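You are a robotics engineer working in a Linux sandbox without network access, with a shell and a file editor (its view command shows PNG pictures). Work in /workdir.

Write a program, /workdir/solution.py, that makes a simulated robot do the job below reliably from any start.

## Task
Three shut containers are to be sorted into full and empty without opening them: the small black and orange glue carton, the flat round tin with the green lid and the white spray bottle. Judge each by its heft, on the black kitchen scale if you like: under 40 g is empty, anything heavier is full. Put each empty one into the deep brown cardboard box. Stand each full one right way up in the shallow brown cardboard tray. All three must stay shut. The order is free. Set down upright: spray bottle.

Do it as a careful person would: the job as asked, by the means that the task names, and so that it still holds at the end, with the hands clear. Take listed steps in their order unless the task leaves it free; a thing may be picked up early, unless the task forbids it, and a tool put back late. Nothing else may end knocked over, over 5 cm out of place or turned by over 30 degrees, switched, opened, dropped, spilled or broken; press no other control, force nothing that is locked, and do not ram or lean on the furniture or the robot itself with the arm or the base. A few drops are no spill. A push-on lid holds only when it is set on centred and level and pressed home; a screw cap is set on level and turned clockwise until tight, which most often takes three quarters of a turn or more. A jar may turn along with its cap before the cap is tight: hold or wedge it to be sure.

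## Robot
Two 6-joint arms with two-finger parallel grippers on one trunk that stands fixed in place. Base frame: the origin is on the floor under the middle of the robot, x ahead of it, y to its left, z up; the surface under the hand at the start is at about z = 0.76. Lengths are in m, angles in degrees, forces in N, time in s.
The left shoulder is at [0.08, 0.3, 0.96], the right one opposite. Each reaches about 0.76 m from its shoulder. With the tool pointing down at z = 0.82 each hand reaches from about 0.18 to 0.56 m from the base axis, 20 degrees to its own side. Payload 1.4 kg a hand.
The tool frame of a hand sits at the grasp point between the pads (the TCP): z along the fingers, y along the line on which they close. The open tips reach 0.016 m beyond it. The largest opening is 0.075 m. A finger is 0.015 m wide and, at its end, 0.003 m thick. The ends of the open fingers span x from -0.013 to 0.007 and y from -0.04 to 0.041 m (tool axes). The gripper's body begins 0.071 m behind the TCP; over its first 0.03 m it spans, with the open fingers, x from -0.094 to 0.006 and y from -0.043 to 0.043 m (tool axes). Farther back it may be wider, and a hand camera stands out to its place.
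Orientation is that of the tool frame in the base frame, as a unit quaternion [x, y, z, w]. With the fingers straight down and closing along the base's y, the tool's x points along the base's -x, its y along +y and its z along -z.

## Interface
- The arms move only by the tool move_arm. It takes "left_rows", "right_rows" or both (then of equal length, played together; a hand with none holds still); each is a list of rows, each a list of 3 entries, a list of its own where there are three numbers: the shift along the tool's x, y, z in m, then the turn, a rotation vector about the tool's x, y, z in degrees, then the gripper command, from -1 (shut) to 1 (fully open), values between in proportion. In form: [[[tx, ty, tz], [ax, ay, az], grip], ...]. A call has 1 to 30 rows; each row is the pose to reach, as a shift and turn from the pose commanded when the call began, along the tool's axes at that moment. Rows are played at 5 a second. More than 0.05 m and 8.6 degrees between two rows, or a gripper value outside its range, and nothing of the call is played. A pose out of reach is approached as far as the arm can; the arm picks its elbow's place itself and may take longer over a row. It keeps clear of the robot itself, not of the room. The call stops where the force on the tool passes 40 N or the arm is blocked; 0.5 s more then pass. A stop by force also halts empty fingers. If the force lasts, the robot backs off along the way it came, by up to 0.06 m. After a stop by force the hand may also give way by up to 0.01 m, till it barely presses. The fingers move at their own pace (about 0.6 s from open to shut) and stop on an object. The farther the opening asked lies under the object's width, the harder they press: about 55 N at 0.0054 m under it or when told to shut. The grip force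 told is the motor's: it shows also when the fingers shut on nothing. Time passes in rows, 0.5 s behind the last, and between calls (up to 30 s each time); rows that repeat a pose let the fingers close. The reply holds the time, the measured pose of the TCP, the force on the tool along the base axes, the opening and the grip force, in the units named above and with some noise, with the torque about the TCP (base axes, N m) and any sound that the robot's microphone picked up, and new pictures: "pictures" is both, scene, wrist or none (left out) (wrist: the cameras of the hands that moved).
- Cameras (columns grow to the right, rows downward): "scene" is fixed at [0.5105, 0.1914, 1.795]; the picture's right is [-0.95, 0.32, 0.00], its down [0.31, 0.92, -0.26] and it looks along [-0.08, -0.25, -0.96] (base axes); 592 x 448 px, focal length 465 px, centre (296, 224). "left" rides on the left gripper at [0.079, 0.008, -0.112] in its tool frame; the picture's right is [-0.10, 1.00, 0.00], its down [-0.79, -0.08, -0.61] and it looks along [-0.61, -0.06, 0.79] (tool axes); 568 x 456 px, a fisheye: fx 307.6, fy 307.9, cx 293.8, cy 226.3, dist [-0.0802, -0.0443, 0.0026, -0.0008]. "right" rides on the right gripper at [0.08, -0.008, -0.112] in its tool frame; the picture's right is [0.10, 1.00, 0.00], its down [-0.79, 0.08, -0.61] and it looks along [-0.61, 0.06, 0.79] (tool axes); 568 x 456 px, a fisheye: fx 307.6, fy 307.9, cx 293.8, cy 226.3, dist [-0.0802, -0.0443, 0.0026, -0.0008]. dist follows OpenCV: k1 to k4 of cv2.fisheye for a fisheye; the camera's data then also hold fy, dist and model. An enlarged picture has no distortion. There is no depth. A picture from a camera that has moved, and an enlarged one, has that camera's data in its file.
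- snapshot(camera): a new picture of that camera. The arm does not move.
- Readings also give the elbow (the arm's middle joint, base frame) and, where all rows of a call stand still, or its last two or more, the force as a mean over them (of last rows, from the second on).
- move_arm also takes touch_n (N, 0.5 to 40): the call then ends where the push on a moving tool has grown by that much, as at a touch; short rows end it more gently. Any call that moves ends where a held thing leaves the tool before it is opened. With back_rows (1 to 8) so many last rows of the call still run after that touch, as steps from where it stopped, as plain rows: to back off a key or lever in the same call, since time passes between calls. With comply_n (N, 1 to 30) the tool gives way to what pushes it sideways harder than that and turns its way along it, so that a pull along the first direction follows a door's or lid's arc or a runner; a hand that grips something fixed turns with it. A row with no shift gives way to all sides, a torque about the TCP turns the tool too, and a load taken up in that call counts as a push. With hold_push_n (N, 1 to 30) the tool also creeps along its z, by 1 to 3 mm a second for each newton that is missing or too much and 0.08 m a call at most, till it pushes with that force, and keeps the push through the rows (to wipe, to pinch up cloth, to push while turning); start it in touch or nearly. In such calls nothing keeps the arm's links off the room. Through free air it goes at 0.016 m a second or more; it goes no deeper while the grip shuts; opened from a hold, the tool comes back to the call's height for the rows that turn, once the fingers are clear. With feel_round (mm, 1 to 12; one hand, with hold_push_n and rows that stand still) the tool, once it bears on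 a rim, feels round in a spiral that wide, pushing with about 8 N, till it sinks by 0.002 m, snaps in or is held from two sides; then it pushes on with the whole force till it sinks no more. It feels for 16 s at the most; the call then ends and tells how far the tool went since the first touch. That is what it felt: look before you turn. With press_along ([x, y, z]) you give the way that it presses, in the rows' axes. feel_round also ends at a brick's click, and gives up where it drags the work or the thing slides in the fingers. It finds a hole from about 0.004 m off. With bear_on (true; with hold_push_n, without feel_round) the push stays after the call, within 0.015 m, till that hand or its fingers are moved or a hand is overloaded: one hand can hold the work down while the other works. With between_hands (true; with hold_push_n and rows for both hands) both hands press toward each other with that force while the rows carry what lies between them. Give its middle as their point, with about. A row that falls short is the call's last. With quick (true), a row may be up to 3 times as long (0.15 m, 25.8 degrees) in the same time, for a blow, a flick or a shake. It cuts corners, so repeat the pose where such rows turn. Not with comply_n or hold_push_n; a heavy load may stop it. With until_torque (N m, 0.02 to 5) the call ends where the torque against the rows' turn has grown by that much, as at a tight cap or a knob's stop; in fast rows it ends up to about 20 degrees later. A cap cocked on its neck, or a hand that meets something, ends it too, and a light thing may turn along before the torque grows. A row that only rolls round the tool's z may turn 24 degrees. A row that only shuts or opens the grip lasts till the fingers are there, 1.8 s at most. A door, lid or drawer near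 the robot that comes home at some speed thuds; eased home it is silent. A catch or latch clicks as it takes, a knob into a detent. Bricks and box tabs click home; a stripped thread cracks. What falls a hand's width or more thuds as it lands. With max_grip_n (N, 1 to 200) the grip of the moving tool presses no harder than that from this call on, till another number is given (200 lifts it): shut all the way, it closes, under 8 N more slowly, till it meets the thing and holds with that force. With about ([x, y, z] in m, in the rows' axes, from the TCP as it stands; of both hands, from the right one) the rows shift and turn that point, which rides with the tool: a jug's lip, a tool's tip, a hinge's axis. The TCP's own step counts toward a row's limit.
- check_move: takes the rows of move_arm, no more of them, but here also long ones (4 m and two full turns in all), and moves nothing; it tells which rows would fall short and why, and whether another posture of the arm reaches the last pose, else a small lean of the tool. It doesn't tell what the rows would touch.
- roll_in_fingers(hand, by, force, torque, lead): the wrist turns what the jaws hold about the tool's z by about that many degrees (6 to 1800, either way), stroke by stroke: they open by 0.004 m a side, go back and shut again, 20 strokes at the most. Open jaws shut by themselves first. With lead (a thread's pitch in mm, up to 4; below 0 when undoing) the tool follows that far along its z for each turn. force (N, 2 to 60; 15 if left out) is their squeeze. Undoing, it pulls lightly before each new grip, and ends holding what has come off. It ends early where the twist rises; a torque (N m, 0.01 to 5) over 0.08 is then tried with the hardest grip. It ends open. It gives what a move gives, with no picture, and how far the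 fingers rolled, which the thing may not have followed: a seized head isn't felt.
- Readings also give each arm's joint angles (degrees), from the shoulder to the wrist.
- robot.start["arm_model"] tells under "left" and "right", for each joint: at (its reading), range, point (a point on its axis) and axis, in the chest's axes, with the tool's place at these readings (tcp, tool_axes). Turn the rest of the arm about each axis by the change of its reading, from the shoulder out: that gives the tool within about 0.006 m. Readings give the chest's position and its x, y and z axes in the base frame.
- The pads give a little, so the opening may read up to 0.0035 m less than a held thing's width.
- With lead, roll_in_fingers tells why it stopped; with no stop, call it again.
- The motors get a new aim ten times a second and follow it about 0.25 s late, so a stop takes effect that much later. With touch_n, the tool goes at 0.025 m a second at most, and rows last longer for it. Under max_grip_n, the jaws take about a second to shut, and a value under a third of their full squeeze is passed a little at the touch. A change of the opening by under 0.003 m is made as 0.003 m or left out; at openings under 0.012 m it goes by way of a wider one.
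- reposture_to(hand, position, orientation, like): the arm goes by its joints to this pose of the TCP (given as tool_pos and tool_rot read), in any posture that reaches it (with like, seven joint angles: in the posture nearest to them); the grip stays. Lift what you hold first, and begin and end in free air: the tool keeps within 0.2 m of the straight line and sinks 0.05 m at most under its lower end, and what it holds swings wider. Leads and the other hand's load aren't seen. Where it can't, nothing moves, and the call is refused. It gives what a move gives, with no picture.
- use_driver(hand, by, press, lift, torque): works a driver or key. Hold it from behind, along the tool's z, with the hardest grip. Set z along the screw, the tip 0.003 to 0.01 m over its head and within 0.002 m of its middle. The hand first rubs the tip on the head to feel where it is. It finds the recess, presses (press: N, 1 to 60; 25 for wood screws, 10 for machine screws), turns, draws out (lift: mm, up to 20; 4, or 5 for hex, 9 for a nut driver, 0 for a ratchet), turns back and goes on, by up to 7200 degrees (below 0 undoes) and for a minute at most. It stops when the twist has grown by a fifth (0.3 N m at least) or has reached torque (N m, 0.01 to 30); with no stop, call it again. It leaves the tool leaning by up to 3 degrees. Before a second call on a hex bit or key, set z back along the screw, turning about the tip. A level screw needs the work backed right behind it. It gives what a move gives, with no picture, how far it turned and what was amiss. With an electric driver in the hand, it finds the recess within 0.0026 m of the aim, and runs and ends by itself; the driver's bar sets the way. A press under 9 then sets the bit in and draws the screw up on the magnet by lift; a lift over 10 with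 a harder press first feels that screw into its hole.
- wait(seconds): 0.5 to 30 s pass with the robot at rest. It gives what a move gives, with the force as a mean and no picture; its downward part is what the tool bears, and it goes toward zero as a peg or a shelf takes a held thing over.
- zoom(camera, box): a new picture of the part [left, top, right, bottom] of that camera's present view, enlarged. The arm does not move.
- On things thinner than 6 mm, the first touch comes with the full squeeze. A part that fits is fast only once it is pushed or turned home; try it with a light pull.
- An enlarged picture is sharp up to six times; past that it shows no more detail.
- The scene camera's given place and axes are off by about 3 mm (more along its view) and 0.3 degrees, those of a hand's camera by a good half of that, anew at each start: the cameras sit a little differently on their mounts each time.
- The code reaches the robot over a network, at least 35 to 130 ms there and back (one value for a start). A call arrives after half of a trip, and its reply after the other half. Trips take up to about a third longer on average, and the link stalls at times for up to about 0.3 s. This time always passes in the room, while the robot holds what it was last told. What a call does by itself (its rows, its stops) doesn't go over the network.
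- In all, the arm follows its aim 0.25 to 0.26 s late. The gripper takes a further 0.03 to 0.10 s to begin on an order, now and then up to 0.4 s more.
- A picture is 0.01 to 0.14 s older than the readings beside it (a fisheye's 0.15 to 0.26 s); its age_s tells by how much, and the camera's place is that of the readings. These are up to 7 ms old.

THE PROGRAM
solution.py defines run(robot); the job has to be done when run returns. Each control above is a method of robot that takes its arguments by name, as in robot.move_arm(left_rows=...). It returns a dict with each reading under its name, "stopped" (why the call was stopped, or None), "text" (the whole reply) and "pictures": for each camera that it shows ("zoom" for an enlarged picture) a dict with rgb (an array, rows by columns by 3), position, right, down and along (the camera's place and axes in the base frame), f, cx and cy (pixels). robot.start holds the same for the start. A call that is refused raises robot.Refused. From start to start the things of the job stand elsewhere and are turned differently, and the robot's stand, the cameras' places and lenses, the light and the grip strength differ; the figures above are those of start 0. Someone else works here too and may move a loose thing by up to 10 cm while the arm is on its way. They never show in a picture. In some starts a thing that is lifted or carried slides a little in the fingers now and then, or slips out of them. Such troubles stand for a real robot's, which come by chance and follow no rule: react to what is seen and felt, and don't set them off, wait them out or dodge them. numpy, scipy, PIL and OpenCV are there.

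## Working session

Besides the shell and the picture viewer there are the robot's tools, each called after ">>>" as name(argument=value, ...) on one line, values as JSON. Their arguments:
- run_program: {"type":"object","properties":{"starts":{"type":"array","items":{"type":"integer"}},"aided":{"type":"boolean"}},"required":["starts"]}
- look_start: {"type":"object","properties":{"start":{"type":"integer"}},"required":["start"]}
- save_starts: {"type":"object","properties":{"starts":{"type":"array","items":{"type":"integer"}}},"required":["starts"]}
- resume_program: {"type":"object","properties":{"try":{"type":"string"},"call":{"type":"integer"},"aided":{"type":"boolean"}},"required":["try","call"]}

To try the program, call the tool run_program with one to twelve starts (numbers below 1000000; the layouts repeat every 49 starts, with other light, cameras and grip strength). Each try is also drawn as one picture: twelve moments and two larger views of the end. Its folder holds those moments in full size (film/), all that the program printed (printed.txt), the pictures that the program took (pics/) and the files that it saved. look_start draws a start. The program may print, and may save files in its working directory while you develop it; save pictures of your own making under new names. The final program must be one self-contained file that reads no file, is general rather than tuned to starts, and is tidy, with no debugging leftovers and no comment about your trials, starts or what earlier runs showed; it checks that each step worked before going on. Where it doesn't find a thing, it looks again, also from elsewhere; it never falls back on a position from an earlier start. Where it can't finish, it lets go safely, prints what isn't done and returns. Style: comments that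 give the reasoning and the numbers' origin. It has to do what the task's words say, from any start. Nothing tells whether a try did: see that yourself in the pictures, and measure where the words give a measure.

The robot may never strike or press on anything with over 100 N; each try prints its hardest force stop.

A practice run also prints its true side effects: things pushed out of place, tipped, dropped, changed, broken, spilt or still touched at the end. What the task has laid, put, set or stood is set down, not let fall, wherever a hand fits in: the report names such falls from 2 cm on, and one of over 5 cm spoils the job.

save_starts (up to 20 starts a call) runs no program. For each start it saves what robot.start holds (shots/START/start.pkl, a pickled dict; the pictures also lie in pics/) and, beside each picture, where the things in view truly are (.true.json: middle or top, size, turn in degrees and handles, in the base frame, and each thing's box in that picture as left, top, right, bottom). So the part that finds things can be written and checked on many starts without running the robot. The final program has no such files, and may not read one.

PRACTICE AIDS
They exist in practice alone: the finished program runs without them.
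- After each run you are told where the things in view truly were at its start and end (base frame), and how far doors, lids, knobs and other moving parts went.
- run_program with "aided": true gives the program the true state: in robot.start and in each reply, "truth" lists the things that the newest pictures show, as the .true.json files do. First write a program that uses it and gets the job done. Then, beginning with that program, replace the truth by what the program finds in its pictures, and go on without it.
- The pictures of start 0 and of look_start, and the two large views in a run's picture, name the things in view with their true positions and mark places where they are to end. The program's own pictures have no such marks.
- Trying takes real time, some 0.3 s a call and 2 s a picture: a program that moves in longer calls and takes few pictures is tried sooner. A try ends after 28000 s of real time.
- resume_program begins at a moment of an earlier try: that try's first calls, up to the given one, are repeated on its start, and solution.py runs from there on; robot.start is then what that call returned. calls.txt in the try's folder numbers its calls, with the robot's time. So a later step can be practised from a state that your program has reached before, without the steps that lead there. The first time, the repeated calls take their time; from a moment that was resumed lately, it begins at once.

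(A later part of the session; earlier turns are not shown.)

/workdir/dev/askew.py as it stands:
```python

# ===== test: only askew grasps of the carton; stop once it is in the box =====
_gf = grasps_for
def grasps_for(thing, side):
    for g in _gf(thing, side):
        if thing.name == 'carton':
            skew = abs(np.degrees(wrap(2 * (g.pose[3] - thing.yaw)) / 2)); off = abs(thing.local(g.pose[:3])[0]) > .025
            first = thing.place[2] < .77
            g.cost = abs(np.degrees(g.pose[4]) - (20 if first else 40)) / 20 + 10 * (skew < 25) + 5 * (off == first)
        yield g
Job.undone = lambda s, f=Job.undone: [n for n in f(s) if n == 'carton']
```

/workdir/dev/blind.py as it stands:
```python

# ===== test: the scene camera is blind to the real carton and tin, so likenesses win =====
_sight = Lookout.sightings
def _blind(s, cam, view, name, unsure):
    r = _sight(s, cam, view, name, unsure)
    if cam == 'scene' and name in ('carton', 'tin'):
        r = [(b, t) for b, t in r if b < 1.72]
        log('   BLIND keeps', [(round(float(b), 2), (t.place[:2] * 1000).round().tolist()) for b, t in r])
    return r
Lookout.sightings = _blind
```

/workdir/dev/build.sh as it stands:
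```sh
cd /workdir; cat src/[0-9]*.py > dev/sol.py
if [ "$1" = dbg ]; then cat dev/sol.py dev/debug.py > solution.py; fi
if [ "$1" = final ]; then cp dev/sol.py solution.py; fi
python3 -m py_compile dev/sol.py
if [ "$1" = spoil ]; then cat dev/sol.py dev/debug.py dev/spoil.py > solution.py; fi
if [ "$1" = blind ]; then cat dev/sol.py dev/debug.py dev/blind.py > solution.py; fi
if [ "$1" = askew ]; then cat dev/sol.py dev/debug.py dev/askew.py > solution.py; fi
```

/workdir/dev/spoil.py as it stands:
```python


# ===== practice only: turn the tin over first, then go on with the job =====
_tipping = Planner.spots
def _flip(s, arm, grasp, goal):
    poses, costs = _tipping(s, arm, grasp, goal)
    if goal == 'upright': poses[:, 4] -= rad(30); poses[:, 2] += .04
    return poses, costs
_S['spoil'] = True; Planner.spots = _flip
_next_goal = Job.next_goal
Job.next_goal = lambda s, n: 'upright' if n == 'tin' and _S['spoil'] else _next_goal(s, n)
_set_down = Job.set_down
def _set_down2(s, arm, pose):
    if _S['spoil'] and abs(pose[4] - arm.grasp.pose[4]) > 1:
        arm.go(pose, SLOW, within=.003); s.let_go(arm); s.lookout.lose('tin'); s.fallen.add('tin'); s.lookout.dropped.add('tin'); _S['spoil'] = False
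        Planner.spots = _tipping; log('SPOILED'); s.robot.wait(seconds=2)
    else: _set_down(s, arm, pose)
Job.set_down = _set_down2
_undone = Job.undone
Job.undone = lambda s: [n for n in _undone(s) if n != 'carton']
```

```bash
cd /workdir; sh dev/build.sh final; cmp dev/sol.py solution.py && echo same; awk 'length>117' solution.py | wc -l; grep -n -i "trial\|earlier run\|start [0-9]\|debug\|truth\|open(\|pickle\|TODO" solution.py; python3 -m pyflakes solution.py 2>&1 | head; cat src/00_head.py src/50_job.py
```

```text
same
0
524:        trial = copy.copy(view)
525:        trial.shift(change, pivot)
527:        things, change, after = fit(trial, things, leeways, others, reaches, (pivot + change[3:], before, change))
528:        borne, shares = np.reshape([support(trial, thing, others) for thing in things], (-1, 2)).T
533:        return Match(score - 0.01 * unlikely, trial, things, borne, change, after)
925:    def open(self, gap):
1302:        trials = arm.joints_for(raised(way[:, None], -drops))
1303:        room = self.clearance(arm, trials, grasp.width, grasp, ground=np.zeros(3))
1621:            arm.open(grasp.release)
1640:            arm.open(WIDE_OPEN)
1731:            arm.open(grasp.gap)
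1744:            arm.open(grasp.gap)
python3.13: No module named pyflakes
"""Sort a glue carton, a tin and a spray bottle into full (tray) and empty (deep box).

The scene camera finds the things. The hand cameras correct the arms' readings against those
things and check each one again just before the hand closes on it or sets it down. A thing is
hefted as it is lifted; what is too light for the arm to feel is weighed on the scale. Every
move is planned against the known shapes, and the job goes on from a fresh look after each step,
so a thing that was moved or has slipped is simply found and taken again.

Lengths are in m, forces in N and angles in radians unless a name or comment says otherwise.
"""
import collections
import copy
import functools
import itertools

import cv2
import numpy as np
from scipy.ndimage import minimum_filter1d
from scipy.spatial import ConvexHull
from scipy.spatial.transform import Rotation

TABLE = 0.76                      # height of the table top, from the robot's description
EMPTY_BELOW = 40                  # grams, from the task
UP = np.array([0.0, 0.0, 1.0])
rad = np.radians
norm = np.linalg.norm


def turn(axis, angle):
    """Rotation matrices about the axis 0, 1 or 2 (x, y, z) for an angle or an array of them."""
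    angle = np.asarray(angle, float)
    i, j = (axis + 1) % 3, (axis + 2) % 3
    matrix = np.zeros(angle.shape + (3, 3))
    matrix[..., axis, axis] = 1
    matrix[..., i, i] = matrix[..., j, j] = np.cos(angle)
    matrix[..., j, i] = np.sin(angle)
    matrix[..., i, j] = -np.sin(angle)
    return matrix


def rotation(vector):
    return Rotation.from_rotvec(vector).as_matrix()


def rotation_vector(matrix):
    return Rotation.from_matrix(matrix).as_rotvec()


def wrap(angle):
    return (angle + np.pi) % (2 * np.pi) - np.pi


def unit(vectors):
    vectors = np.asarray(vectors, float)
    return vectors / (norm(vectors, axis=-1, keepdims=True) + 1e-12)


# ---------------------------------------------------------------------------------------------
# The job
# ---------------------------------------------------------------------------------------------

# Metres a row (at 5 rows a second). The soft arm swings wide of a fast path by centimetres.
FAST, CARRYING, SLOW = 0.04, 0.02, 0.008
SURELY_HEAVY = 2.5                 # N: well over both 40 g and what the joints' friction can feign
PAYLOAD = 13.7                     # N, from the robot's description
MOST_STEPS = 45                    # ample for weighing and passing on all three, and for mishaps


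class Job:
    def __init__(self, robot):
        self.robot, self.ready = robot, False
        self.arms = [Arm(robot, name) for name in SIDES]
        self.things = {}
        self.planner = Planner(self.things)
        self.lookout = Lookout(robot, self.arms, self.planner)
        self.goals = {}                # "box" or "tray" for each container that has been judged
        # Only the bottle is large enough to be felt, so only it is first taken towards the tray.
        self.too_light_to_feel = {"carton", "tin"}
        self.weighed_as_it_lies = set()
        self.fallen = set()            # wherever these have landed, they have yet to be set down

    # -- What is to be done ---------------------------------------------------------------------

    def stands_in(self, name):
        fixture = name in self.things and self.planner.under(self.things[name].place)
        return fixture.name if fixture else None

    def undone(self):
        return [name for name in CONTAINERS
                if name in self.fallen or name not in self.goals or self.stands_in(name) != self.next_goal(name)]

    def next_goal(self, name):
        if name in self.things and self.things[name].shape is UPTURNED_TIN:
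            return "upright"
        return self.goals.get(name, "scale" if name in self.too_light_to_feel else "tray")

    def nearest_arm(self, place):
        return min(self.arms, key=lambda arm: norm(place - arm_base(arm.side)))

    # -- Moving the empty hand ------------------------------------------------------------------

    def travel(self, arm, path):
        """Follow a route, the slower the nearer it comes to anything."""
        room = self.planner.clearance(arm, path, arm.gap)
        arm.follow(path, np.clip(0.5 * minimum_filter1d(room, 9), 0.012, FAST))

    def let_go(self, arm):
        """Open the fingers and back off."""
        if arm.grasp:
            grasp, name, arm.grasp = arm.grasp, arm.grasp.held.name, None
            self.things[name] = self.planner.settled(grasp.thing_at(arm.pose()))
            self.weighed_as_it_lies.discard(name)
            if grasp.slipped:
                self.fallen.add(name)
                self.lookout.dropped.add(name)
                self.lookout.lose(name)
            arm.open(grasp.release)
            arm.way_out = grasp.backed_off(arm.pose())
        if arm.way_out is not None:
            way_out, arm.way_out = arm.way_out, None
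            arm.go(way_out, SLOW)

    def withdraw(self, arm):
        """Park out of the scene camera's way."""
        self.let_go(arm)
        if norm(arm.joints - PARKED) > rad(5):
            self.planner.keep_off(MARGINS[-1][0], MARGINS[0][1])      # tight if need be, but wide of the bottle
            path = self.planner.route(arm, PARKED)
            if path is None:
                arm.go(raised(arm.pose(), 0.03), SLOW)
                raise Trouble(f"the {arm.name} arm finds no way out")
            self.travel(arm, path)
            arm.grip = 1.0
            arm.anchor(PARKED)
        if arm.gap < WIDE_OPEN - 0.002:
            arm.open(WIDE_OPEN)

    def visit(self, arm, place, distance, headings=(0, 20, -20, 45, -45)):
        """Bring the hand's camera to where it sees this place; False if there is no way."""
        self.planner.keep_off(*MARGINS[0])
        path = self.planner.vantage(arm, np.array(place), distance, headings)
        if path is not None:
            self.travel(arm, path)
        return path is not None

    def get_ready(self):
        """Clear the scene camera's view, find the things, and let each arm learn its errors."""
        for arm in self.arms:
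            # Up first, since the hands may start just over a box and nothing has been seen yet.
            arm.anchor(arm.joints)
            if arm.tcp[2] < TABLE + 0.2:
                arm.go(arm.pose() + [-0.03, 0, 0.07, 0, 0], CARRYING)
            arm.follow(np.linspace(arm.joints, PARKED, 20), FAST)
            arm.anchor(PARKED)
        self.lookout.survey()
        for arm in self.arms:
            # Far first, where much is in view; then nearer and turned, to tell the errors apart.
            for place, distance, headings in (((0.48, 0.15 * arm.side), 0.36, (0, 20, -20)),
                                              ((0.48, 0.3 * arm.side), 0.3, (30, 45, -30, 0)),
                                              ((0.52, 0.05 * arm.side), 0.3, (-30, -45, 30, 0))):
                if self.visit(arm, (*place, TABLE), distance, headings):
                    self.lookout.look(arm)
            self.withdraw(arm)
        self.ready = True

    def look_around(self):
        """Search with the hands' cameras for what the scene camera doesn't show."""
        likely = [thing for thing in self.planner.missed[::-1] if thing.name not in self.things]
        likely += [self.things[name] for name in ("box",) if name in self.things]      # it hides the most
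        places = [thing.place for thing in likely]
        places += [np.array([x, y, TABLE]) for x in (0.5, 0.65, 0.35) for y in (-0.5, -0.25, 0, 0.25, 0.45)]
        for k, place in enumerate(places):
            missing, arm = [name for name in SHAPES if name not in self.things], self.nearest_arm(place)
            if missing and all(norm(place - earlier) > 0.05 for earlier in places[:k]):
                self.withdraw(next(other for other in self.arms if other is not arm))
                if self.visit(arm, place, 0.34):
                    self.lookout.search(arm.name, self.lookout.look(arm), missing)
        for arm in self.arms:
            self.withdraw(arm)

    def confirm(self, name):
        """See with a hand's camera, from another side if need be, that a sighting is the thing itself."""
        place = self.things[name].place
        nearest = self.nearest_arm(place)
        for arm in sorted(self.arms, key=lambda arm: arm is not nearest):
            for headings in ((0, 20, -20), (45, 30), (-45, -30)):
                if name in self.planner.unconfirmed and self.visit(arm, place, 0.32, headings):
                    self.lookout.look(arm, name)
            self.withdraw(arm)
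        if name in self.planner.unconfirmed:
            self.lookout.refute(name)

    def weigh(self, name):
        """Judge what lies on the scale; from other sides too if glare or a shadow spoils the display."""
        self.weighed_as_it_lies.add(name)       # if this fails, it is set down anew before the next try
        display = self.things["scale"].world([DISPLAY_X + 0.02, 0, 0.018])
        arm = self.nearest_arm(display)
        for distance, headings in ((0.25, (0, 15, -15)), (0.23, (35, 50, 25)),
                                   (0.23, (-35, -50, -25)), (0.32, (0, 20))):
            if self.visit(arm, display, distance, headings):
                grams = self.lookout.read_scale(arm)
                self.lookout.look(arm, name)
                if grams and self.stands_in(name) == "scale":
                    self.goals[name] = "box" if grams < EMPTY_BELOW else "tray"
                    print(f"The {name} weighs {grams} g.")
                    return
        self.lookout.lose(name)
        raise Trouble(f"the scale shows no weight for the {name}")

    # -- Taking and setting down ----------------------------------------------------------------

    def aim(self, arm, grasp, planned):
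        """Shift the grasp to where the hand's camera sees the thing, unless that needs a new plan."""
        self.lookout.look(arm, planned.name)
        grasp.follow(self.things[planned.name])
        if norm(grasp.taken.place - planned.place) > 0.02:
            raise Trouble(f"the {planned.name} has been moved")
        if grasp.taken.shape is not planned.shape:
            raise Trouble(f"the {planned.name} lies the other way up")
        arm.way_out = grasp.pose + grasp.back

    def take(self, arm, grasp):
        name, planned = grasp.taken.name, grasp.taken
        self.planner.tried.append((name, grasp.pose))
        self.travel(arm, grasp.route)
        if grasp.gap < WIDE_OPEN:
            arm.open(grasp.gap)
        # Look from the end of the route and once more half way in, just short of the thing.
        self.aim(arm, grasp, planned)
        arm.go(grasp.pose + grasp.back, SLOW)
        arm.go(grasp.pose + grasp.back / 2, SLOW, within=0.003, tries=1)
        self.aim(arm, grasp, planned)
        arm.go(grasp.pose + grasp.back / 2, SLOW, within=0.003, tries=2)
        miss = arm.go(grasp.pose, SLOW, within=0.003, tries=2)
        if norm(miss) > 0.008:
            raise Trouble(f"the hand can't get round the {name}")
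        arm.shut(GRIP_FORCE[name])
        # The pads give by up to 3.5 mm, and a thing that sits askew keeps them a little wider.
        if abs(arm.gap - grasp.width) > 0.007:
            arm.open(grasp.gap)
            raise Trouble(f"the fingers haven't closed on the {name}")
        grasp.closed_at(arm.pose())
        arm.grasp, arm.way_out = grasp, None

    def lift(self, arm):
        """Take up the weight by degrees, so that the arm neither sags nor drags the thing, and heft it."""
        start, name = arm.grasp.pose, arm.grasp.held.name
        miss = arm.go(raised(start, 0.012), SLOW)
        while miss[2] < -0.007:
            if arm.load > PAYLOAD:
                arm.relax()
                self.let_go(arm)
                raise Trouble(f"the {name} doesn't come up")
            arm.bear(arm.load + 1)
            arm.creep(arm.joints_for(raised(start, 0.008)))
            miss = arm.pose()[:3] - raised(start, 0.012)[:3]
        weight = arm.heft()
        arm.bear(weight if weight > SURELY_HEAVY else 0.0)
        if weight <= SURELY_HEAVY:
            self.too_light_to_feel.add(name)
        elif name not in self.goals:
            self.goals[name] = "tray"
            print(f"The {name} weighs about {weight / 0.00981:.0f} g.")

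    def plan_delivery(self, arm, goals):
        """(goal, pose, way) for the first of these (goal, test of the spot) that can be reached."""
        here, grasp = arm.pose(), arm.grasp
        for goal, then in [*goals, ("table", None)]:
            for margins in MARGINS:
                self.planner.keep_off(*margins)
                if goal in self.things or goal not in FIXTURES:
                    delivery = self.planner.delivery(arm, grasp, here, goal, then)
                    if delivery:
                        return goal, *delivery[1:]
        # With no other place for it, it goes back the way it came.
        return "table", grasp.pose, arm.way_to(here, np.r_[grasp.pose[:2], here[2], grasp.pose[3:]])

    def bring(self, arm, goals):
        """Carry the held thing to over its place, making sure that this is still as it was."""
        name = arm.grasp.held.name
        for _ in range(4):
            goal, pose, way = self.plan_delivery(arm, goals)
            if arm.load:        # what is tall and heavy topples from a small fall
                way = self.planner.lowered(arm, arm.grasp, way)
            arm.follow(arm.joints_for(np.vstack([arm.way_to(arm.pose(), way[0])[1:], way[1:]])), CARRYING)
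            before = dict(self.things)
            self.lookout.survey()
            if goal in self.things and name != "bottle":      # the bottle fills the hand camera's view
                self.lookout.look(arm, goal)
            # The pose follows its goal, so that may be off by more: past the held thing the
            # camera sees little of it, and places it to only a centimetre or two.
            moved = [other for other, thing in before.items() if other != name and (
                other not in self.things
                or norm(self.things[other].place - thing.place) > (0.02 if other == goal else 0.008))]
            if not moved:
                return carried_along(pose, before[goal], self.things[goal]) if goal in FIXTURES else pose
        raise Trouble("the things keep moving")

    def lower(self, arm, pose):
        """Let the held thing down until it stands, and return by how much that is too high."""
        if not arm.load:
            # Aim a little under the surface: the soft arm then rests the thing on it with about 1 N.
            return arm.go(raised(pose, -0.005), 0.005)[2] - 0.005
        # A heavy thing is felt to stand once 1.5 N of its weight have left the hand.
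        weight, top = arm.heft(), arm.pose()[2] - pose[2]
        steps = arm.joints_for(raised(pose, np.arange(top - 0.005, -0.045, -0.005)))
        for joints in steps[~np.isnan(steps).any(axis=1)]:
            arm.creep(joints, learning=0)
            if arm.heft() < weight - 1.5:
                break
        return arm.pose()[2] - pose[2]

    def set_down(self, arm, pose):
        name = arm.grasp.held.name
        arm.go(np.r_[pose[:2], arm.pose()[2], pose[3:]], SLOW, within=0.003, tries=2)
        arm.go(raised(pose, 0.02 if arm.load else 0.012), SLOW, within=0.004, tries=1)
        if self.lower(arm, pose) > 0.018:
            self.planner.tried.append(("spot", pose))
            arm.go(raised(pose, 0.06), SLOW)
            raise Trouble(f"the {name} has met something on its way down")
        arm.relax()
        tipped = arm.grasp.pose[4] - pose[4] > TIP_OVER / 2
        self.let_go(arm)
        # It counts as set down only once it has been seen standing where it was put.
        self.fallen.add(name)
        if tipped:
            self.lookout.lose(name)
        else:
            self.lookout.look(arm, name)
            self.fallen.discard(name)

    def move_next(self):
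        """Move one container on: what lies on the scale first, the bottle that could tip last."""
        on_scale = [name for name in CONTAINERS if self.stands_in(name) == "scale"]
        names = sorted(self.undone(), key=lambda name: name not in on_scale)
        for margins, name in itertools.product(MARGINS, names):
            self.planner.keep_off(*margins)
            goal = self.next_goal(name)
            occupied = goal == "scale" and any(other != name for other in on_scale)
            if name in self.things and (goal in self.things or goal not in FIXTURES) and not occupied:
                plan = self.planner.plan(self.arms, self.things[name], goal)
                if plan:
                    arm, grasp, first_goal, then = plan
                    self.take(arm, grasp)
                    self.lift(arm)
                    if self.next_goal(name) != goal:      # its heft has decided otherwise
                        first_goal, then = self.next_goal(name), None
                    self.set_down(arm, self.bring(arm, [(first_goal, then)]))
                    return True
        return False

    def step(self):
        """One step from a fresh look. False when nothing more is to be done, or can be."""
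        if not self.ready:
            self.get_ready()
        for arm in self.arms:
            if arm.holds():
                self.set_down(arm, self.bring(arm, [(self.next_goal(arm.grasp.held.name), None)]))
            self.let_go(arm)
        for name in CONTAINERS:
            if self.stands_in(name) == "scale" and name not in {*self.goals, *self.weighed_as_it_lies}:
                self.weigh(name)
        for arm in self.arms:
            self.withdraw(arm)
        self.lookout.survey()
        if len(self.things) < len(SHAPES):
            self.look_around()
        while self.planner.unconfirmed:
            self.confirm(min(self.planner.unconfirmed))
        return self.move_next()

    def give_up(self, arm):
        """Put back what the hand still holds, and get it clear."""
        if arm.holds():
            self.set_down(arm, self.bring(arm, []))
        self.withdraw(arm)

    def attempt(self, action, *arguments):
        """What the action returns, or True (there is more to do) if it runs into trouble."""
        try:
            return action(*arguments)
        except (Trouble, self.robot.Refused) as trouble:
            print(f"Trying again: {trouble}.")
            return True

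    def work(self):
        for _ in range(MOST_STEPS):
            if not self.attempt(self.step):
                break
        for arm in self.arms:
            for _ in range(3):
                if not self.attempt(self.give_up, arm):
                    break
        undone = self.undone()
        print(f"Not done: the {', the '.join(undone)}." if undone else "All three are sorted.")


def run(robot):
    Job(robot).work()
```

```bash
cd /workdir; grep -n "trial" src/*.py; cat src/10_shapes.py src/20_vision.py
```

```text
src/20_vision.py:222:        trial = copy.copy(view)
src/20_vision.py:223:        trial.shift(change, pivot)
src/20_vision.py:225:        things, change, after = fit(trial, things, leeways, others, reaches, (pivot + change[3:], before, change))
src/20_vision.py:226:        borne, shares = np.reshape([support(trial, thing, others) for thing in things], (-1, 2)).T
src/20_vision.py:231:        return Match(score - 0.01 * unlikely, trial, things, borne, change, after)
src/40_plan.py:359:        trials = arm.joints_for(raised(way[:, None], -drops))
src/40_plan.py:360:        room = self.clearance(arm, trials, grasp.width, grasp, ground=np.zeros(3))
# ---------------------------------------------------------------------------------------------
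# Shapes. Their sizes were measured on enlarged pictures of the things.
# ---------------------------------------------------------------------------------------------

# How the colour changes on crossing an edge inwards, as (brightness, red over green, green over
# blue). Such steps survive changes of light far better than the colours themselves.
ANY_STEP = np.zeros(3)
GREENER = unit([0, -1, -0.2])
BLACKER = unit([-0.5, -1, -0.4])
WHITER = unit([1, -0.5, -0.4])
BRIGHTER = unit([1, 0, 0])
MORE_ORANGE = unit([1, 1, 1])
# Bounds on the same three numbers, wide enough for shade, glare and the cameras' colour casts.
BROWN = ([0, 0.15, 0.3], [9, 1, 1.1])
ORANGE = ([3.7, 0.22, 0.15], [9, 9, 9])
BLACK = ([0, -9, -9], [5.6, 0.2, 9])
NOT_RED = ([0, -9, -9], [9, 0.12, 9])
WHITE = ([4.9, -0.25, -0.25], [9, 0.25, 0.3])
GREY = ([0, -0.3, -0.3], [5.1, 0.3, 0.35])
BARE_METAL = ([4.3, -0.1, -0.1], [9, 0.45, 0.55])


def oblong(x0, x1, y0, y1, z):
    return np.array([[x0, y0, z], [x1, y0, z], [x1, y1, z], [x0, y1, z]], float)


def block(x0, x1, y0, y1, z0, z1):
    return np.vstack([oblong(x0, x1, y0, y1, z0), oblong(x0, x1, y0, y1, z1)])


def ring(half_x, half_y, z, corner=None, count=24):
    """A level ellipse or, given a corner radius, a rounded oblong; counter-clockwise."""
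    angle = (np.arange(count) + 0.5) * 2 * np.pi / count
    way = np.c_[np.cos(angle), np.sin(angle)]
    half = np.array([half_x, half_y])
    flat = way * half if corner is None else np.sign(way) * (half - corner) + way * corner
    return np.c_[flat, np.full(count, z)]


def round_part(*radii_and_heights, count=24):
    return np.vstack([ring(r, r, z, count=count) for r, z in radii_and_heights])


def inside_by(hull, points):
    """How far points lie inside a convex outline on the table."""
    return -np.max([a * points[..., 0] + b * points[..., 1] + c for a, b, c in hull], axis=0)


def along_segments(starts, ends, inward, step, spacing):
    """Edge samples as rows of: point, stretch of edge it stands for, way inwards, colour step."""
    counts = np.maximum(1, np.round(norm(ends - starts, axis=1) / spacing)).astype(int)
    which = np.repeat(np.arange(len(starts)), counts)
    place = np.arange(counts.sum()) - np.repeat(np.cumsum(counts) - counts, counts) + 0.5
    stretch = ((ends - starts) / counts[:, None])[which]
    return np.stack([starts[which] + stretch * place[:, None], stretch, inward[which],
                     np.tile(step, (len(which), 1))], axis=1)


def outline(corners, step=ANY_STEP, spacing=0.005):
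    """Edge samples of a level, counter-clockwise polygon."""
    corners = np.asarray(corners, float)
    ends = np.roll(corners, -1, axis=0)
    return along_segments(corners, ends, unit(np.cross(UP, ends - corners)), step, spacing)


class Part:
    """A convex piece of a thing. With a colour step, its silhouette is looked for in pictures."""

    def __init__(self, corners, step=None):
        hull = ConvexHull(corners)
        self.corners, self.step, self.facets = corners, step, hull.equations
        self.planes = np.unique(hull.equations.round(6), axis=0)
        self.seams = np.array([(i, j, *np.delete(hull.simplices[i], k))
                               for i, row in enumerate(hull.neighbors)
                               for k, j in enumerate(row) if i < j])

    def silhouette(self, eye):
        faces_eye = self.facets @ np.append(eye, 1) > 0
        seams = self.seams[faces_eye[self.seams[:, 0]] != faces_eye[self.seams[:, 1]]]
        starts, ends = self.corners[seams[:, 2]], self.corners[seams[:, 3]]
        inward = unit(self.corners.mean(axis=0) - (starts + ends) / 2)
        return along_segments(starts, ends, inward, self.step, 0.005)

    def distance(self, points):
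        """Signed distance; near corners it errs on the safe, small side."""
        return (self.planes[:, :3] @ points.T + self.planes[:, 3:]).max(axis=0)

    def hides(self, points, eye):
        """Whether more than 2 mm of this part lie between each point and the eye."""
        height = points @ self.planes[:, :3].T + self.planes[:, 3] + 0.0004
        slope = unit(eye - points) @ self.planes[:, :3].T + 1e-12
        enter = np.where(slope < 0, -height / slope, 0).max(axis=1).clip(0)
        leave = np.where(slope > 0, -height / slope, np.inf).min(axis=1)
        return np.minimum(leave, norm(eye - points, axis=1)) > enter + 0.002


class Shape:
    """What a thing looks like. The first part of a fixture is what things stand on.

    marks: painted or creased edges. plan: the level outlines by which it is first spotted.
    tints: oblongs on it, each with the least and the most that its colour can be.
    """

    def __init__(self, parts, marks=(), plan=(), period=0, tints=()):
        self.parts, self.marks, self.plan, self.tints = parts, list(marks), plan, tints
        self.period = rad(period)             # the turn after which it looks the same again
        self.corners = np.vstack([part.corners for part in parts])
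        self.height = self.corners[:, 2].max()
        self.radius = norm(self.corners[:, :2], axis=1).max()
        seams = np.vstack([part.corners[part.seams[:, 2:]] for part in parts])
        on_seams = along_segments(*seams.swapaxes(0, 1), seams[:, 0], ANY_STEP, 0.015)[:, 0]
        skin = np.vstack([self.corners, on_seams])      # thinned to one point in each 18 mm cube
        self.skin = skin[np.unique(np.round(skin / 0.018), axis=0, return_index=True)[1]]


def open_box(a, b, height):
    """A cardboard box with half sides a and b, 3 mm walls and a floor 4 mm over the table."""
    walls = [(-a, a, -b, 0.003 - b), (-a, a, b - 0.003, b),
             (-a, 0.003 - a, -b, b), (a - 0.003, a, -b, b)]
    parts = [Part(block(-a, a, -b, b, 0, FLOOR))] + [Part(block(*wall, 0, height)) for wall in walls]
    rim, floor, foot = (outline(oblong(inset - a, a - inset, inset - b, b - inset, z), spacing=0.01)
                        for inset, z in ((0.0015, height), (0.003, FLOOR), (0, 0)))
    return Shape(parts, [rim, floor, foot], rim, 180, [(oblong(-0.09, 0.09, -0.04, 0.04, height), BROWN)])


def carton_shape():
    label = outline([(-0.047, 0.0034, 0.026), (-0.039, -0.008, 0.026), (0.033, -0.008, 0.026),
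                     (0.033, 0.0147, 0.026), (-0.039, 0.0147, 0.026)], MORE_ORANGE)
    bar = outline(oblong(-0.055, -0.0485, -0.014, 0.014, 0.026), BRIGHTER)
    body = Part(block(-0.059, 0.059, -0.017, 0.017, 0, 0.026), BLACKER)
    tabs = [Part(np.array([(x, side * (y + thick), z) for x, y in ((-0.059, 0.016), (-0.073, 0.019))
                           for thick in (0, 0.001) for z in (0.001, 0.025)])) for side in (1, -1)]
    top = outline(oblong(-0.059, 0.059, -0.017, 0.017, 0.026), BLACKER, 0.008)
    tints = [(oblong(-0.035, 0.03, -0.006, 0.013, 0.026), ORANGE),
             (oblong(0.037, 0.057, -0.014, 0.014, 0.026), BLACK)]
    return Shape([body] + tabs, [label, bar], np.vstack([top, label, bar]), 360, tints)


def tin_shape():
    lid = Part(round_part((0.0325, 0.009), (0.0325, 0.016), (0.0305, 0.019), count=32), GREENER)
    body = Part(round_part((0.029, 0), (0.029, 0.009), count=12))
    return Shape([lid, body], [], outline(ring(0.032, 0.032, 0.016, count=32), GREENER), 0,
                 [(TIN_TOP, NOT_RED)])


def upturned_tin_shape():
    lid = Part(round_part((0.0305, 0), (0.0325, 0.003), (0.0325, 0.01), count=32))
    body = Part(round_part((0.029, 0.01), (0.029, 0.019), count=12))
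    base = outline(ring(0.029, 0.029, 0.019, count=32), BRIGHTER)
    return Shape([lid, body], [base], base, 0, [(TIN_TOP, BARE_METAL)])


def bottle_shape():
    """The neck's axis is the origin, and the nozzle points along -x.

    Its parts reach into each other, so that no edge is expected where they join.
    """
    def bevelled(*profile):
        nudges = 0.0025 * np.vstack([np.eye(3), -np.eye(3)])
        return np.vstack([[x, y, z] + nudges for x, z in profile for y in (-0.0096, 0.0096)])

    body = [(ring(a, b, z) + ring(a, b, z, corner=b)) / 2         # fuller than an ellipse
            for a, b, z in ((0.053, 0.029, 0.003), (0.053, 0.029, 0.105), (0.0385, 0.0275, 0.135))]
    trigger = [oblong(x - 0.0031, x + 0.0031, -0.006, 0.006, z)
               for x, z in ((-0.0363, 0.25), (-0.0433, 0.222), (-0.0405, 0.2033))]
    parts = [Part(np.vstack([*body, round_part((0.0134, 0.1843)), 0.2 * UP]), ANY_STEP),
             Part(round_part((0.0134, 0.17), (0.0134, 0.22), count=16), ANY_STEP),            # neck
             Part(round_part((0.0162, 0.2105), (0.0162, 0.2282), count=16), GREENER),         # collar
             Part(round_part((0.0107, 0.22), (0.0107, 0.2415), count=12), GREENER),           # stem
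             Part(bevelled((-0.0419, 0.2521), (-0.0419, 0.2675), (0.0194, 0.2675), (0.0287, 0.2618),
                           (0.034, 0.244), (-0.01, 0.244)), ANY_STEP),                        # head
             Part(bevelled((0.017, 0.244), (0.034, 0.244), (0.0373, 0.2329), (0.034, 0.2303)), ANY_STEP),
             Part(block(-0.0576, -0.0445, -0.0071, 0.0071, 0.2542, 0.2686), GREENER),         # nozzle
             Part(np.vstack(trigger))]
    plan = [outline(oblong(-0.044, 0.036, -0.012, 0.012, 0.267), WHITER, 0.008),
            outline(oblong(-0.058, -0.044, -0.0075, 0.0075, 0.267), GREENER, 0.003)]
    tints = [(oblong(-0.036, 0.024, -0.006, 0.006, 0.27), WHITE),
             (oblong(-0.054, -0.048, -0.004, 0.004, 0.267), NOT_RED)]
    return Shape(parts, [], np.vstack(plan), 360, tints)


def scale_shape():
    """The display is on the -x side, and the tare button beside it."""
    slab = Part(np.vstack([ring(0.11, 0.085, z, corner=0.02) for z in (0.003, 0.018)]), BLACKER)
    button = Part(block(-0.096, -0.076, -0.065, -0.045, 0.018, 0.022))
    display = outline(oblong(DISPLAY_X - 0.012, DISPLAY_X + 0.012, -0.03, 0.03, 0.018), BRIGHTER)
    top = outline(ring(0.11, 0.085, 0.018, corner=0.02, count=8), BLACKER, 0.012)
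    return Shape([slab, button], [display], np.vstack([top, display]), 360,
                 [(oblong(-0.06, 0.09, -0.07, 0.07, 0.018), GREY)])


FLOOR = 0.004                      # height of the floors of box and tray over the table
DISPLAY_X = -0.086                 # middle of the display, from the middle of the scale
TIN_TOP = oblong(-0.016, 0.016, -0.016, 0.016, 0.019)
UPTURNED_TIN = upturned_tin_shape()
SHAPES = {"box": open_box(0.1175, 0.0625, 0.085), "tray": open_box(0.122, 0.067, 0.025),
          "scale": scale_shape(), "bottle": bottle_shape(), "carton": carton_shape(),
          "tin": tin_shape()}


class Thing:
    """A shape at a place: the middle of its underside, and its turn about the vertical."""

    def __init__(self, name, place, yaw, shape=None):
        self.name, self.shape = name, shape or SHAPES[name]
        self.place, self.yaw = np.array(place, float), float(yaw)
        self.axes = turn(2, self.yaw)

    def moved(self, shift=0.0, spin=0.0):
        return Thing(self.name, self.place + shift, self.yaw + spin, self.shape)

    def local(self, points):
        return (points - self.place) @ self.axes

    def world(self, points):
        return np.asarray(points) @ self.axes.T + self.place

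    def distance(self, points, bare=False):
        """Signed distances to the thing (`bare`: without its floor); beyond 8 cm a lower bound."""
        x, y, z = np.moveaxis(points - self.place, -1, 0)
        result = np.maximum(np.sqrt(x * x + y * y) - self.shape.radius, z - self.shape.height)
        near = result < 0.08
        if near.any():
            local = self.local(points[near])
            result[near] = np.min([part.distance(local) for part in self.shape.parts[bare:]], axis=0)
        return result

    def overlaps(self, other):
        """Whether the two would stand on the same ground, by more than a measuring error."""
        ground = ConvexHull(self.world(self.shape.corners)[:, :2]).equations
        return inside_by(ground, np.vstack([other.world(other.shape.skin), other.place])).max() > 0.008

    def hides(self, points, eye):
        points, eye = self.local(points), self.local(eye)
        return np.any([part.hides(points, eye) for part in self.shape.parts], axis=0)

    def edges(self, eye):
        """The edge samples (see along_segments) to be expected from that eye, in the base frame."""
        rows = np.vstack(self.shape.marks + [part.silhouette(self.local(eye))
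                                             for part in self.shape.parts if part.step is not None])
        rows[:, :3] = rows[:, :3] @ self.axes.T
        rows[:, 0] += self.place
        return rows


# ---------------------------------------------------------------------------------------------
# Seeing
# ---------------------------------------------------------------------------------------------

def step_strength(change, step):
    """How well a change of colour fits the expected step: its size, less where it runs against."""
    size = norm(change, axis=-1)
    return np.where(np.any(step, axis=-1), (size + (change * step).sum(axis=-1)) / 2, size)


def sample(image, pixels):
    """Bilinear samples at an array of (column, row); a pixel's middle is at +0.5."""
    if not pixels.size:
        return np.zeros(pixels.shape[:-1] + image.shape[2:])
    grid = (pixels.reshape(len(pixels), -1, 2) - 0.5).astype(np.float32)
    values = cv2.remap(image, grid[..., 0], grid[..., 1], cv2.INTER_LINEAR)
    return values.reshape(pixels.shape[:-1] + image.shape[2:])


class View:
    """A picture with its camera. `usable` is 0 where the robot or the lens's rim is in the way."""

    def __init__(self, picture):
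        self.rgb = picture["rgb"]
        self.eye = np.array(picture["position"], float)
        self.axes = rotation(rotation_vector(
            np.array([picture["right"], picture["down"], picture["along"]]).T))
        self.focal = np.array([picture["f"], picture.get("fy", picture["f"])])
        self.centre = np.array([picture["cx"], picture["cy"]])
        self.fisheye = picture.get("dist")
        # Logarithms turn a shadow into a plain offset of the brightness; the 8 tames dark grain.
        log = np.log(cv2.GaussianBlur(self.rgb.astype(np.float32), (0, 0), 0.7) + 8)
        self.colour = np.dstack([log.mean(axis=-1), 2 * (log[..., 0] - log[..., 1]),
                                 1.5 * (log[..., 1] - log[..., 2])])
        self.usable = np.zeros(self.rgb.shape[:2], np.float32)
        self.usable[3:-3, 3:-3] = 1
        if self.fisheye is not None:
            rows, columns = np.indices(self.usable.shape)
            off_axis = np.hypot(columns - self.centre[0], rows - self.centre[1])
            self.usable[off_axis > 0.88 * self.focal[0]] = 0

    def project(self, points):
        seen = (np.asarray(points) - self.eye) @ self.axes
        if self.fisheye is None:
            return self.centre + self.focal * seen[..., :2] / np.maximum(seen[..., 2:], 1e-3)
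        aside = norm(seen[..., :2], axis=-1, keepdims=True) + 1e-12
        angle = np.minimum(np.arctan2(aside, seen[..., 2:]), 1.25)  # the lens model folds back later
        bent = angle * np.polyval([*self.fisheye[::-1], 1], angle ** 2)
        return self.centre + self.focal * seen[..., :2] * bent / aside

    def shift(self, change, pivot):
        """Move the camera: a rotation vector about the pivot, then a shift."""
        spin = rotation(change[:3])
        self.eye, self.axes = pivot + spin @ (self.eye - pivot) + change[3:], spin @ self.axes

    def block_out(self, corners):
        """Mark what a convex body covers as unusable (its chords are sampled, as they bend)."""
        chords = corners[:, None, None] + (corners[None, :, None] - corners[:, None, None]) \
            * np.linspace(0, 1, 5)[:, None]
        hull = cv2.convexHull(self.project(chords.reshape(-1, 3)).astype(np.int32))
        cv2.fillConvexPoly(self.usable, hull, 0)

    def shows(self, points, things=()):
        shown = sample(self.usable, self.project(points)) > 0.5
        for thing in things:
            shown &= ~thing.hides(points, self.eye)
        return shown

    def normals(self, edges):
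        """Pixels, inward normals and lengths in the picture of these edge samples."""
        pixels = self.project(edges[:, 0])
        along = self.project(edges[:, 0] + edges[:, 1]) - pixels
        normal = unit(along[:, ::-1] * [-1, 1])
        inward = self.project(edges[:, 0] + 0.001 * edges[:, 2]) - pixels
        normal[(normal * inward).sum(axis=1) < 0] *= -1
        return pixels, normal, norm(along, axis=1)

    def nearest_edges(self, pixels, normal, steps, reach):
        """Offset along each normal of the best edge within reach, and its clearness (0 to 1)."""
        offsets = np.arange(-reach - 1, reach + 1.01, 0.5)
        line = pixels[:, None] + normal[:, None] * offsets[:, None]
        sideways = normal[:, None, ::-1] * [-1, 1]
        profile = sum(sample(self.colour, line + k * sideways) for k in (-1.5, 0, 1.5)) / 3
        strength = step_strength((profile[:, 4:] - profile[:, :-4]) / 2, steps[:, None])
        offsets = offsets[2:-2]
        # The root keeps a strong edge nearby from drawing the match off a fair one right here.
        peak = strength >= np.maximum(np.roll(strength, 1, axis=1), np.roll(strength, -1, axis=1))
        peak[:, [0, -1]] = False
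        best = (peak * np.sqrt(strength.clip(0)) * np.exp(-(offsets / reach) ** 2)).argmax(axis=1)
        found = np.take_along_axis(strength * peak, best[:, None], axis=1)[:, 0]
        return offsets[best], np.clip((found - GRAIN) / (CLEAR_EDGE - GRAIN), 0, 1)


GRAIN, CLEAR_EDGE = 0.015, 0.06    # change of log colour per pixel: the table's grain, a real edge
CELL = 0.0025                      # cell of the search grid: about one pixel of the scene camera


def edge_map(slopes, direction, step):
    """Where a picture has an edge whose inside lies in that direction (0 to 1, a cell's leeway)."""
    cos, sin = np.cos(direction), np.sin(direction)
    across = step_strength(cos * slopes[0] + sin * slopes[1], step)
    along = norm(cos * slopes[1] - sin * slopes[0], axis=-1)
    return cv2.dilate(np.clip((across - along) / CLEAR_EDGE, 0, 1).astype(np.float32), np.ones((2, 2)))


def candidates(view, name, shape, area, count=4):
    """The best places for a shape standing on the table within (x0, x1, y0, y1).

    Redrawn as if seen from straight above at the height of the shape's plan, the picture shows
    that plan in its true size wherever it is, so only place and turn have to be tried.
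    """
    pad = int(shape.radius / CELL) + 2
    xs, ys = (np.arange(low - pad * CELL, high + pad * CELL, CELL) for low, high in (area[:2], area[2:]))
    grid = np.stack(np.meshgrid(xs, ys, TABLE + shape.plan[0, 0, 2], indexing="ij"), axis=-1)[:, :, 0]
    pixels = view.project(grid)
    pitch = norm(pixels[len(xs) // 2, 1:] - pixels[len(xs) // 2, :-1], axis=-1).mean()
    flat = sample(cv2.GaussianBlur(view.colour, (0, 0), max(0.1, 0.4 * pitch)), pixels)
    usable = cv2.erode(sample(view.usable, pixels), np.ones((3, 3))) > 0.9
    slopes, maps = np.gradient(flat, axis=(0, 1)), {}
    yaws = np.arange(0, shape.period + 1e-9, 2 * CELL / shape.radius)
    best = np.zeros((len(xs) - 2 * pad, len(ys) - 2 * pad), np.float32)
    best_yaw = best.copy()
    for yaw in yaws:
        score = np.zeros_like(best)
        for point, _, inward, step in shape.plan:
            sector = round((np.arctan2(inward[1], inward[0]) + yaw) * 8 / np.pi) % 16
            if (sector, *step) not in maps:
                # What is out of sight counts as a faint edge: neither for nor against the place.
                maps[(sector, *step)] = np.where(usable, edge_map(slopes, sector * np.pi / 8, step),
                                                 np.float32(0.25))
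            i, j = np.round((turn(2, yaw) @ point)[:2] / CELL).astype(int) + pad
            score += maps[(sector, *step)][i:i + score.shape[0], j:j + score.shape[1]]
        best_yaw[score > best] = yaw
        best = np.maximum(best, score)
    found = []
    for _ in range(count):
        i, j = np.unravel_index(best.argmax(), best.shape)
        place = (xs[i + pad] - CELL / 2, ys[j + pad] - CELL / 2, TABLE)  # dilation adds half a cell
        found.append((best[i, j] / len(shape.plan), Thing(name, place, best_yaw[i, j], shape)))
        best[max(0, i - 5):i + 6, max(0, j - 5):j + 6] = 0
    return found


def visible_edges(view, thing, others):
    """The thing's edges that this view should show, and what share of them all that is."""
    edges = thing.edges(view.eye)
    edges = edges[~thing.hides(edges[:, 0], view.eye)]
    shown = view.shows(edges[:, 0], [other for other in others if other.name != thing.name])
    length = norm(edges[:, 1], axis=1)
    return edges[shown], length[shown].sum() / (length.sum() + 1e-9)


def fit(view, things, leeways, others, reaches, camera=None):
    """Move things, and the camera if it has a prior, until their edges lie on the picture's.

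    leeways: for each thing, how far off its place may be. reaches: the search width in pixels of
    each round. camera: (pivot, covariance, change made so far) of the camera's pose.
    Returns the fitted things, the camera's whole change and the covariance of that.
    """
    pivot, covariance, change = camera or (view.eye, np.eye(6) * 1e-12, np.zeros(6))
    state = np.r_[change, np.zeros(3 * len(things))]
    prior = np.diag(np.r_[np.zeros(6), np.outer(leeways, [1, 1, 6]).ravel() ** -2.0])
    prior[:6, :6] = np.linalg.inv(covariance)
    fitted, information = list(things), prior
    for reach in reaches:
        rows, offsets, weights = [], [], []
        for k, thing in enumerate(fitted):
            edges = visible_edges(view, thing, others)[0]
            if len(edges) < 4:
                continue
            pixels, normal, length = view.normals(edges)
            offset, clear = view.nearest_edges(pixels, normal, edges[:, 3], reach)
            pull = np.stack([((view.project(edges[:, 0] + nudge) - pixels) * normal).sum(axis=1) / 1e-5
                             for nudge in np.eye(3) * 1e-5], axis=1)
            row = np.zeros((len(edges), len(state)))
            row[:, :3], row[:, 3:6] = np.cross(pull, edges[:, 0] - pivot), -pull
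            row[:, 6 + 3 * k:9 + 3 * k] = np.c_[pull[:, :2], np.cross(edges[:, 0] - thing.place, pull)[:, 2]]
            rows.append(row)
            offsets.append(offset)
            weights.append(clear * length / 10)       # ten pixels of edge count as one measurement
        if not rows:
            break
        rows, offsets, weights = np.vstack(rows), np.concatenate(offsets), np.concatenate(weights)
        step = np.zeros(len(state))
        for _ in range(4):                            # edges that fit badly lose their say
            trust = weights / (1 + ((offsets - rows @ step) / (0.3 + reach / 4)) ** 2)
            information = rows.T @ (rows * trust[:, None]) + prior
            step = np.linalg.solve(information, rows.T @ (trust * offsets) - prior @ state)
        state += step
        view.shift(step[:6], pivot)
        pivot = pivot + step[3:6]
        fitted = [thing.moved(np.append(delta[:2], 0), delta[2] * (thing.shape.period > 0))
                  for thing, delta in zip(things, state[6:].reshape(-1, 3))]
    return fitted, state[:6], np.linalg.inv(information)[:6, :6]


def support(view, thing, others):
    """The share of the thing's visible edges that the picture bears out, and the share visible."""
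    edges, share = visible_edges(view, thing, others)
    if len(edges) < 4:
        return 0.0, 0.0
    pixels, normal, length = view.normals(edges)
    # The shapes are good to about 1.5 mm, which is several pixels from close by.
    leeway = max(1.0, 0.0015 * view.focal[0] / norm(edges[:, 0] - view.eye, axis=1).mean())
    offset, clear = view.nearest_edges(pixels, normal, edges[:, 3], 2 * leeway)
    return np.average(clear * (abs(offset) <= leeway), weights=length + 1e-9), share


Match = collections.namedtuple("Match", "score view things borne change after")


def register(view, things, target, others, pivot, before):
    """The Match of a hand camera's pose and the things' places that best explains its picture.

    `before` is the covariance of the pose (a turn about the pivot, then a shift), and only the
    target may be much out of place. A fit is easily caught by the wrong one of several parallel
    edges, so it is begun from many poses.
    """
    known = {thing.name: thing.place for thing in things}

    def attempt(things, change, reaches):
        trial = copy.copy(view)
        trial.shift(change, pivot)
        leeways = [0.008 if thing.name == target else 0.002 for thing in things]
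        things, change, after = fit(trial, things, leeways, others, reaches, (pivot + change[3:], before, change))
        borne, shares = np.reshape([support(trial, thing, others) for thing in things], (-1, 2)).T
        # Chance alone bears out about 0.3 of any outline. Unlikely changes count against a match.
        score = (borne - 0.3) @ (shares * [1 + (thing.name == target) for thing in things])
        unlikely = change @ np.linalg.solve(before, change) + sum(
            (norm(thing.place - known[thing.name]) / 0.008) ** 2 for thing in things)
        return Match(score - 0.01 * unlikely, trial, things, borne, change, after)

    # First a grid of turns about the lens, as wide as the doubt; a fit reaches about 2 degrees.
    distance = next((norm(thing.place - view.eye) for thing in things if thing.name == target), 0.3)
    doubt = np.sqrt(np.trace(before[:3, :3]) / 3 + (np.trace(before[3:, 3:]) / 3 + 0.004 ** 2) / distance ** 2)
    grid = rad(2.5) * np.array(list(itertools.product(range(-4, 5), repeat=2)))
    spins = grid[norm(grid, axis=1) < 2.5 * doubt] @ view.axes[:, :2].T
    best = max((attempt(things, np.r_[spin, np.cross(view.eye - pivot, spin)], (10, 6, 3)) for spin in spins),
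               key=lambda match: match.score)
    # Then hops in all directions from the best so far and, if it is fairly sure, from the expected pose.
    random = np.random.default_rng(0)
    for k in range(24):
        hop = random.multivariate_normal(np.zeros(6), before) * min(1.5, rad(2) / doubt)
        nudged = [thing.moved(np.append(random.normal(0, 0.004, 2), 0) * (thing.name == target))
                  for thing in things]
        start = hop if k % 3 == 0 and doubt < rad(2) else hop + best.change
        reaches = (6, 4, 3, 2) if k % 2 else (16, 10, 6, 3, 2)
        best = max(best, attempt(nudged, start, reaches), key=lambda match: match.score)
    # What the picture doesn't bear out has been moved, and must have no say.
    kept = [new if new.name == target else old
            for old, new, borne in zip(things, best.things, best.borne) if borne > 0.4]
    return attempt(kept, best.change, (4, 3, 2))


def tint(view, thing, corners, others):
    """The colour of an oblong on the thing, or None if most of it is out of sight."""
    shares = np.array(list(itertools.product(np.linspace(0, 1, 7), repeat=2)))
    points = thing.world(corners[0] + shares @ (corners[[1, 3]] - corners[0]))
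    shown = view.shows(points, [other for other in others if other.name != thing.name])
    if shown.mean() <= 0.5:
        return None
    return np.median(sample(view.colour, view.project(points[shown])), axis=0)


def tints_fit(view, thing, others, if_hidden=True):
    """Whether all patches of the thing have the right colour; `if_hidden` holds for those not in view."""
    patches = [(tint(view, thing, corners, others), *bounds) for corners, bounds in thing.shape.tints]
    return all(if_hidden if colour is None else np.all((colour > least) & (colour < most))
               for colour, least, most in patches)
```

```bash
cd /workdir; sed -i 's/\btrial\b/shifted/g' src/20_vision.py; sed -i 's/\btrials\b/postures/g' src/40_plan.py; grep -n "shifted" src/20_vision.py; sed -n 350,372p src/40_plan.py; awk 'length>117' src/*.py
```

```text
222:        shifted = copy.copy(view)
223:        shifted.shift(change, pivot)
225:        things, change, after = fit(shifted, things, leeways, others, reaches, (pivot + change[3:], before, change))
226:        borne, shares = np.reshape([support(shifted, thing, others) for thing in things], (-1, 2)).T
231:        return Match(score - 0.01 * unlikely, shifted, things, borne, change, after)
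                if all(np.all(self.clearance(arm, joints[rows], grasp.width, grasp) >= need[rows])
                       for rows in (np.s_[2::5], np.s_[:])):      # a coarse pass first saves time
                    return way
        return None

    def lowered(self, arm, grasp, way):
        """The same way, but at each point only as high as what lies near it calls for."""
        foot = grasp.thing_at(way[0]).place
        drops = np.arange(0, max(foot[2] - TABLE - SKIM, 0.001), 0.003)
        postures = arm.joints_for(raised(way[:, None], -drops))
        room = self.clearance(arm, postures, grasp.width, grasp, ground=np.zeros(3))
        # 6 mm more than the usual margin allow for a thing that has slid in the fingers.
        free = room > np.minimum(CARRY_MARGIN + 0.006, room[:, :1]) - 0.002
        drop = drops[np.cumprod(free, axis=1).sum(axis=1) - 1]
        apart = norm(way[:, None, :2] - way[:, :2], axis=2)
        return raised(way, -(drop + 0.8 * apart).min(axis=1))        # rising in time, at about 40 degrees

    def delivery(self, arm, grasp, start, goal, then=None):
        """Where and by which way to set the held thing down: (cost, pose, way across), or None.

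        `then` can turn a spot down by the thing as it would stand there.
        """
        poses, costs = self.spots(arm, grasp, goal)
```

```bash
cd /workdir; sh dev/build.sh final; cmp dev/sol.py solution.py && echo same; md5sum solution.py; cp -r src src_ctx11_backup
```

```text
same
bb862265e993bac285325e7f3f7aba05  solution.py
```

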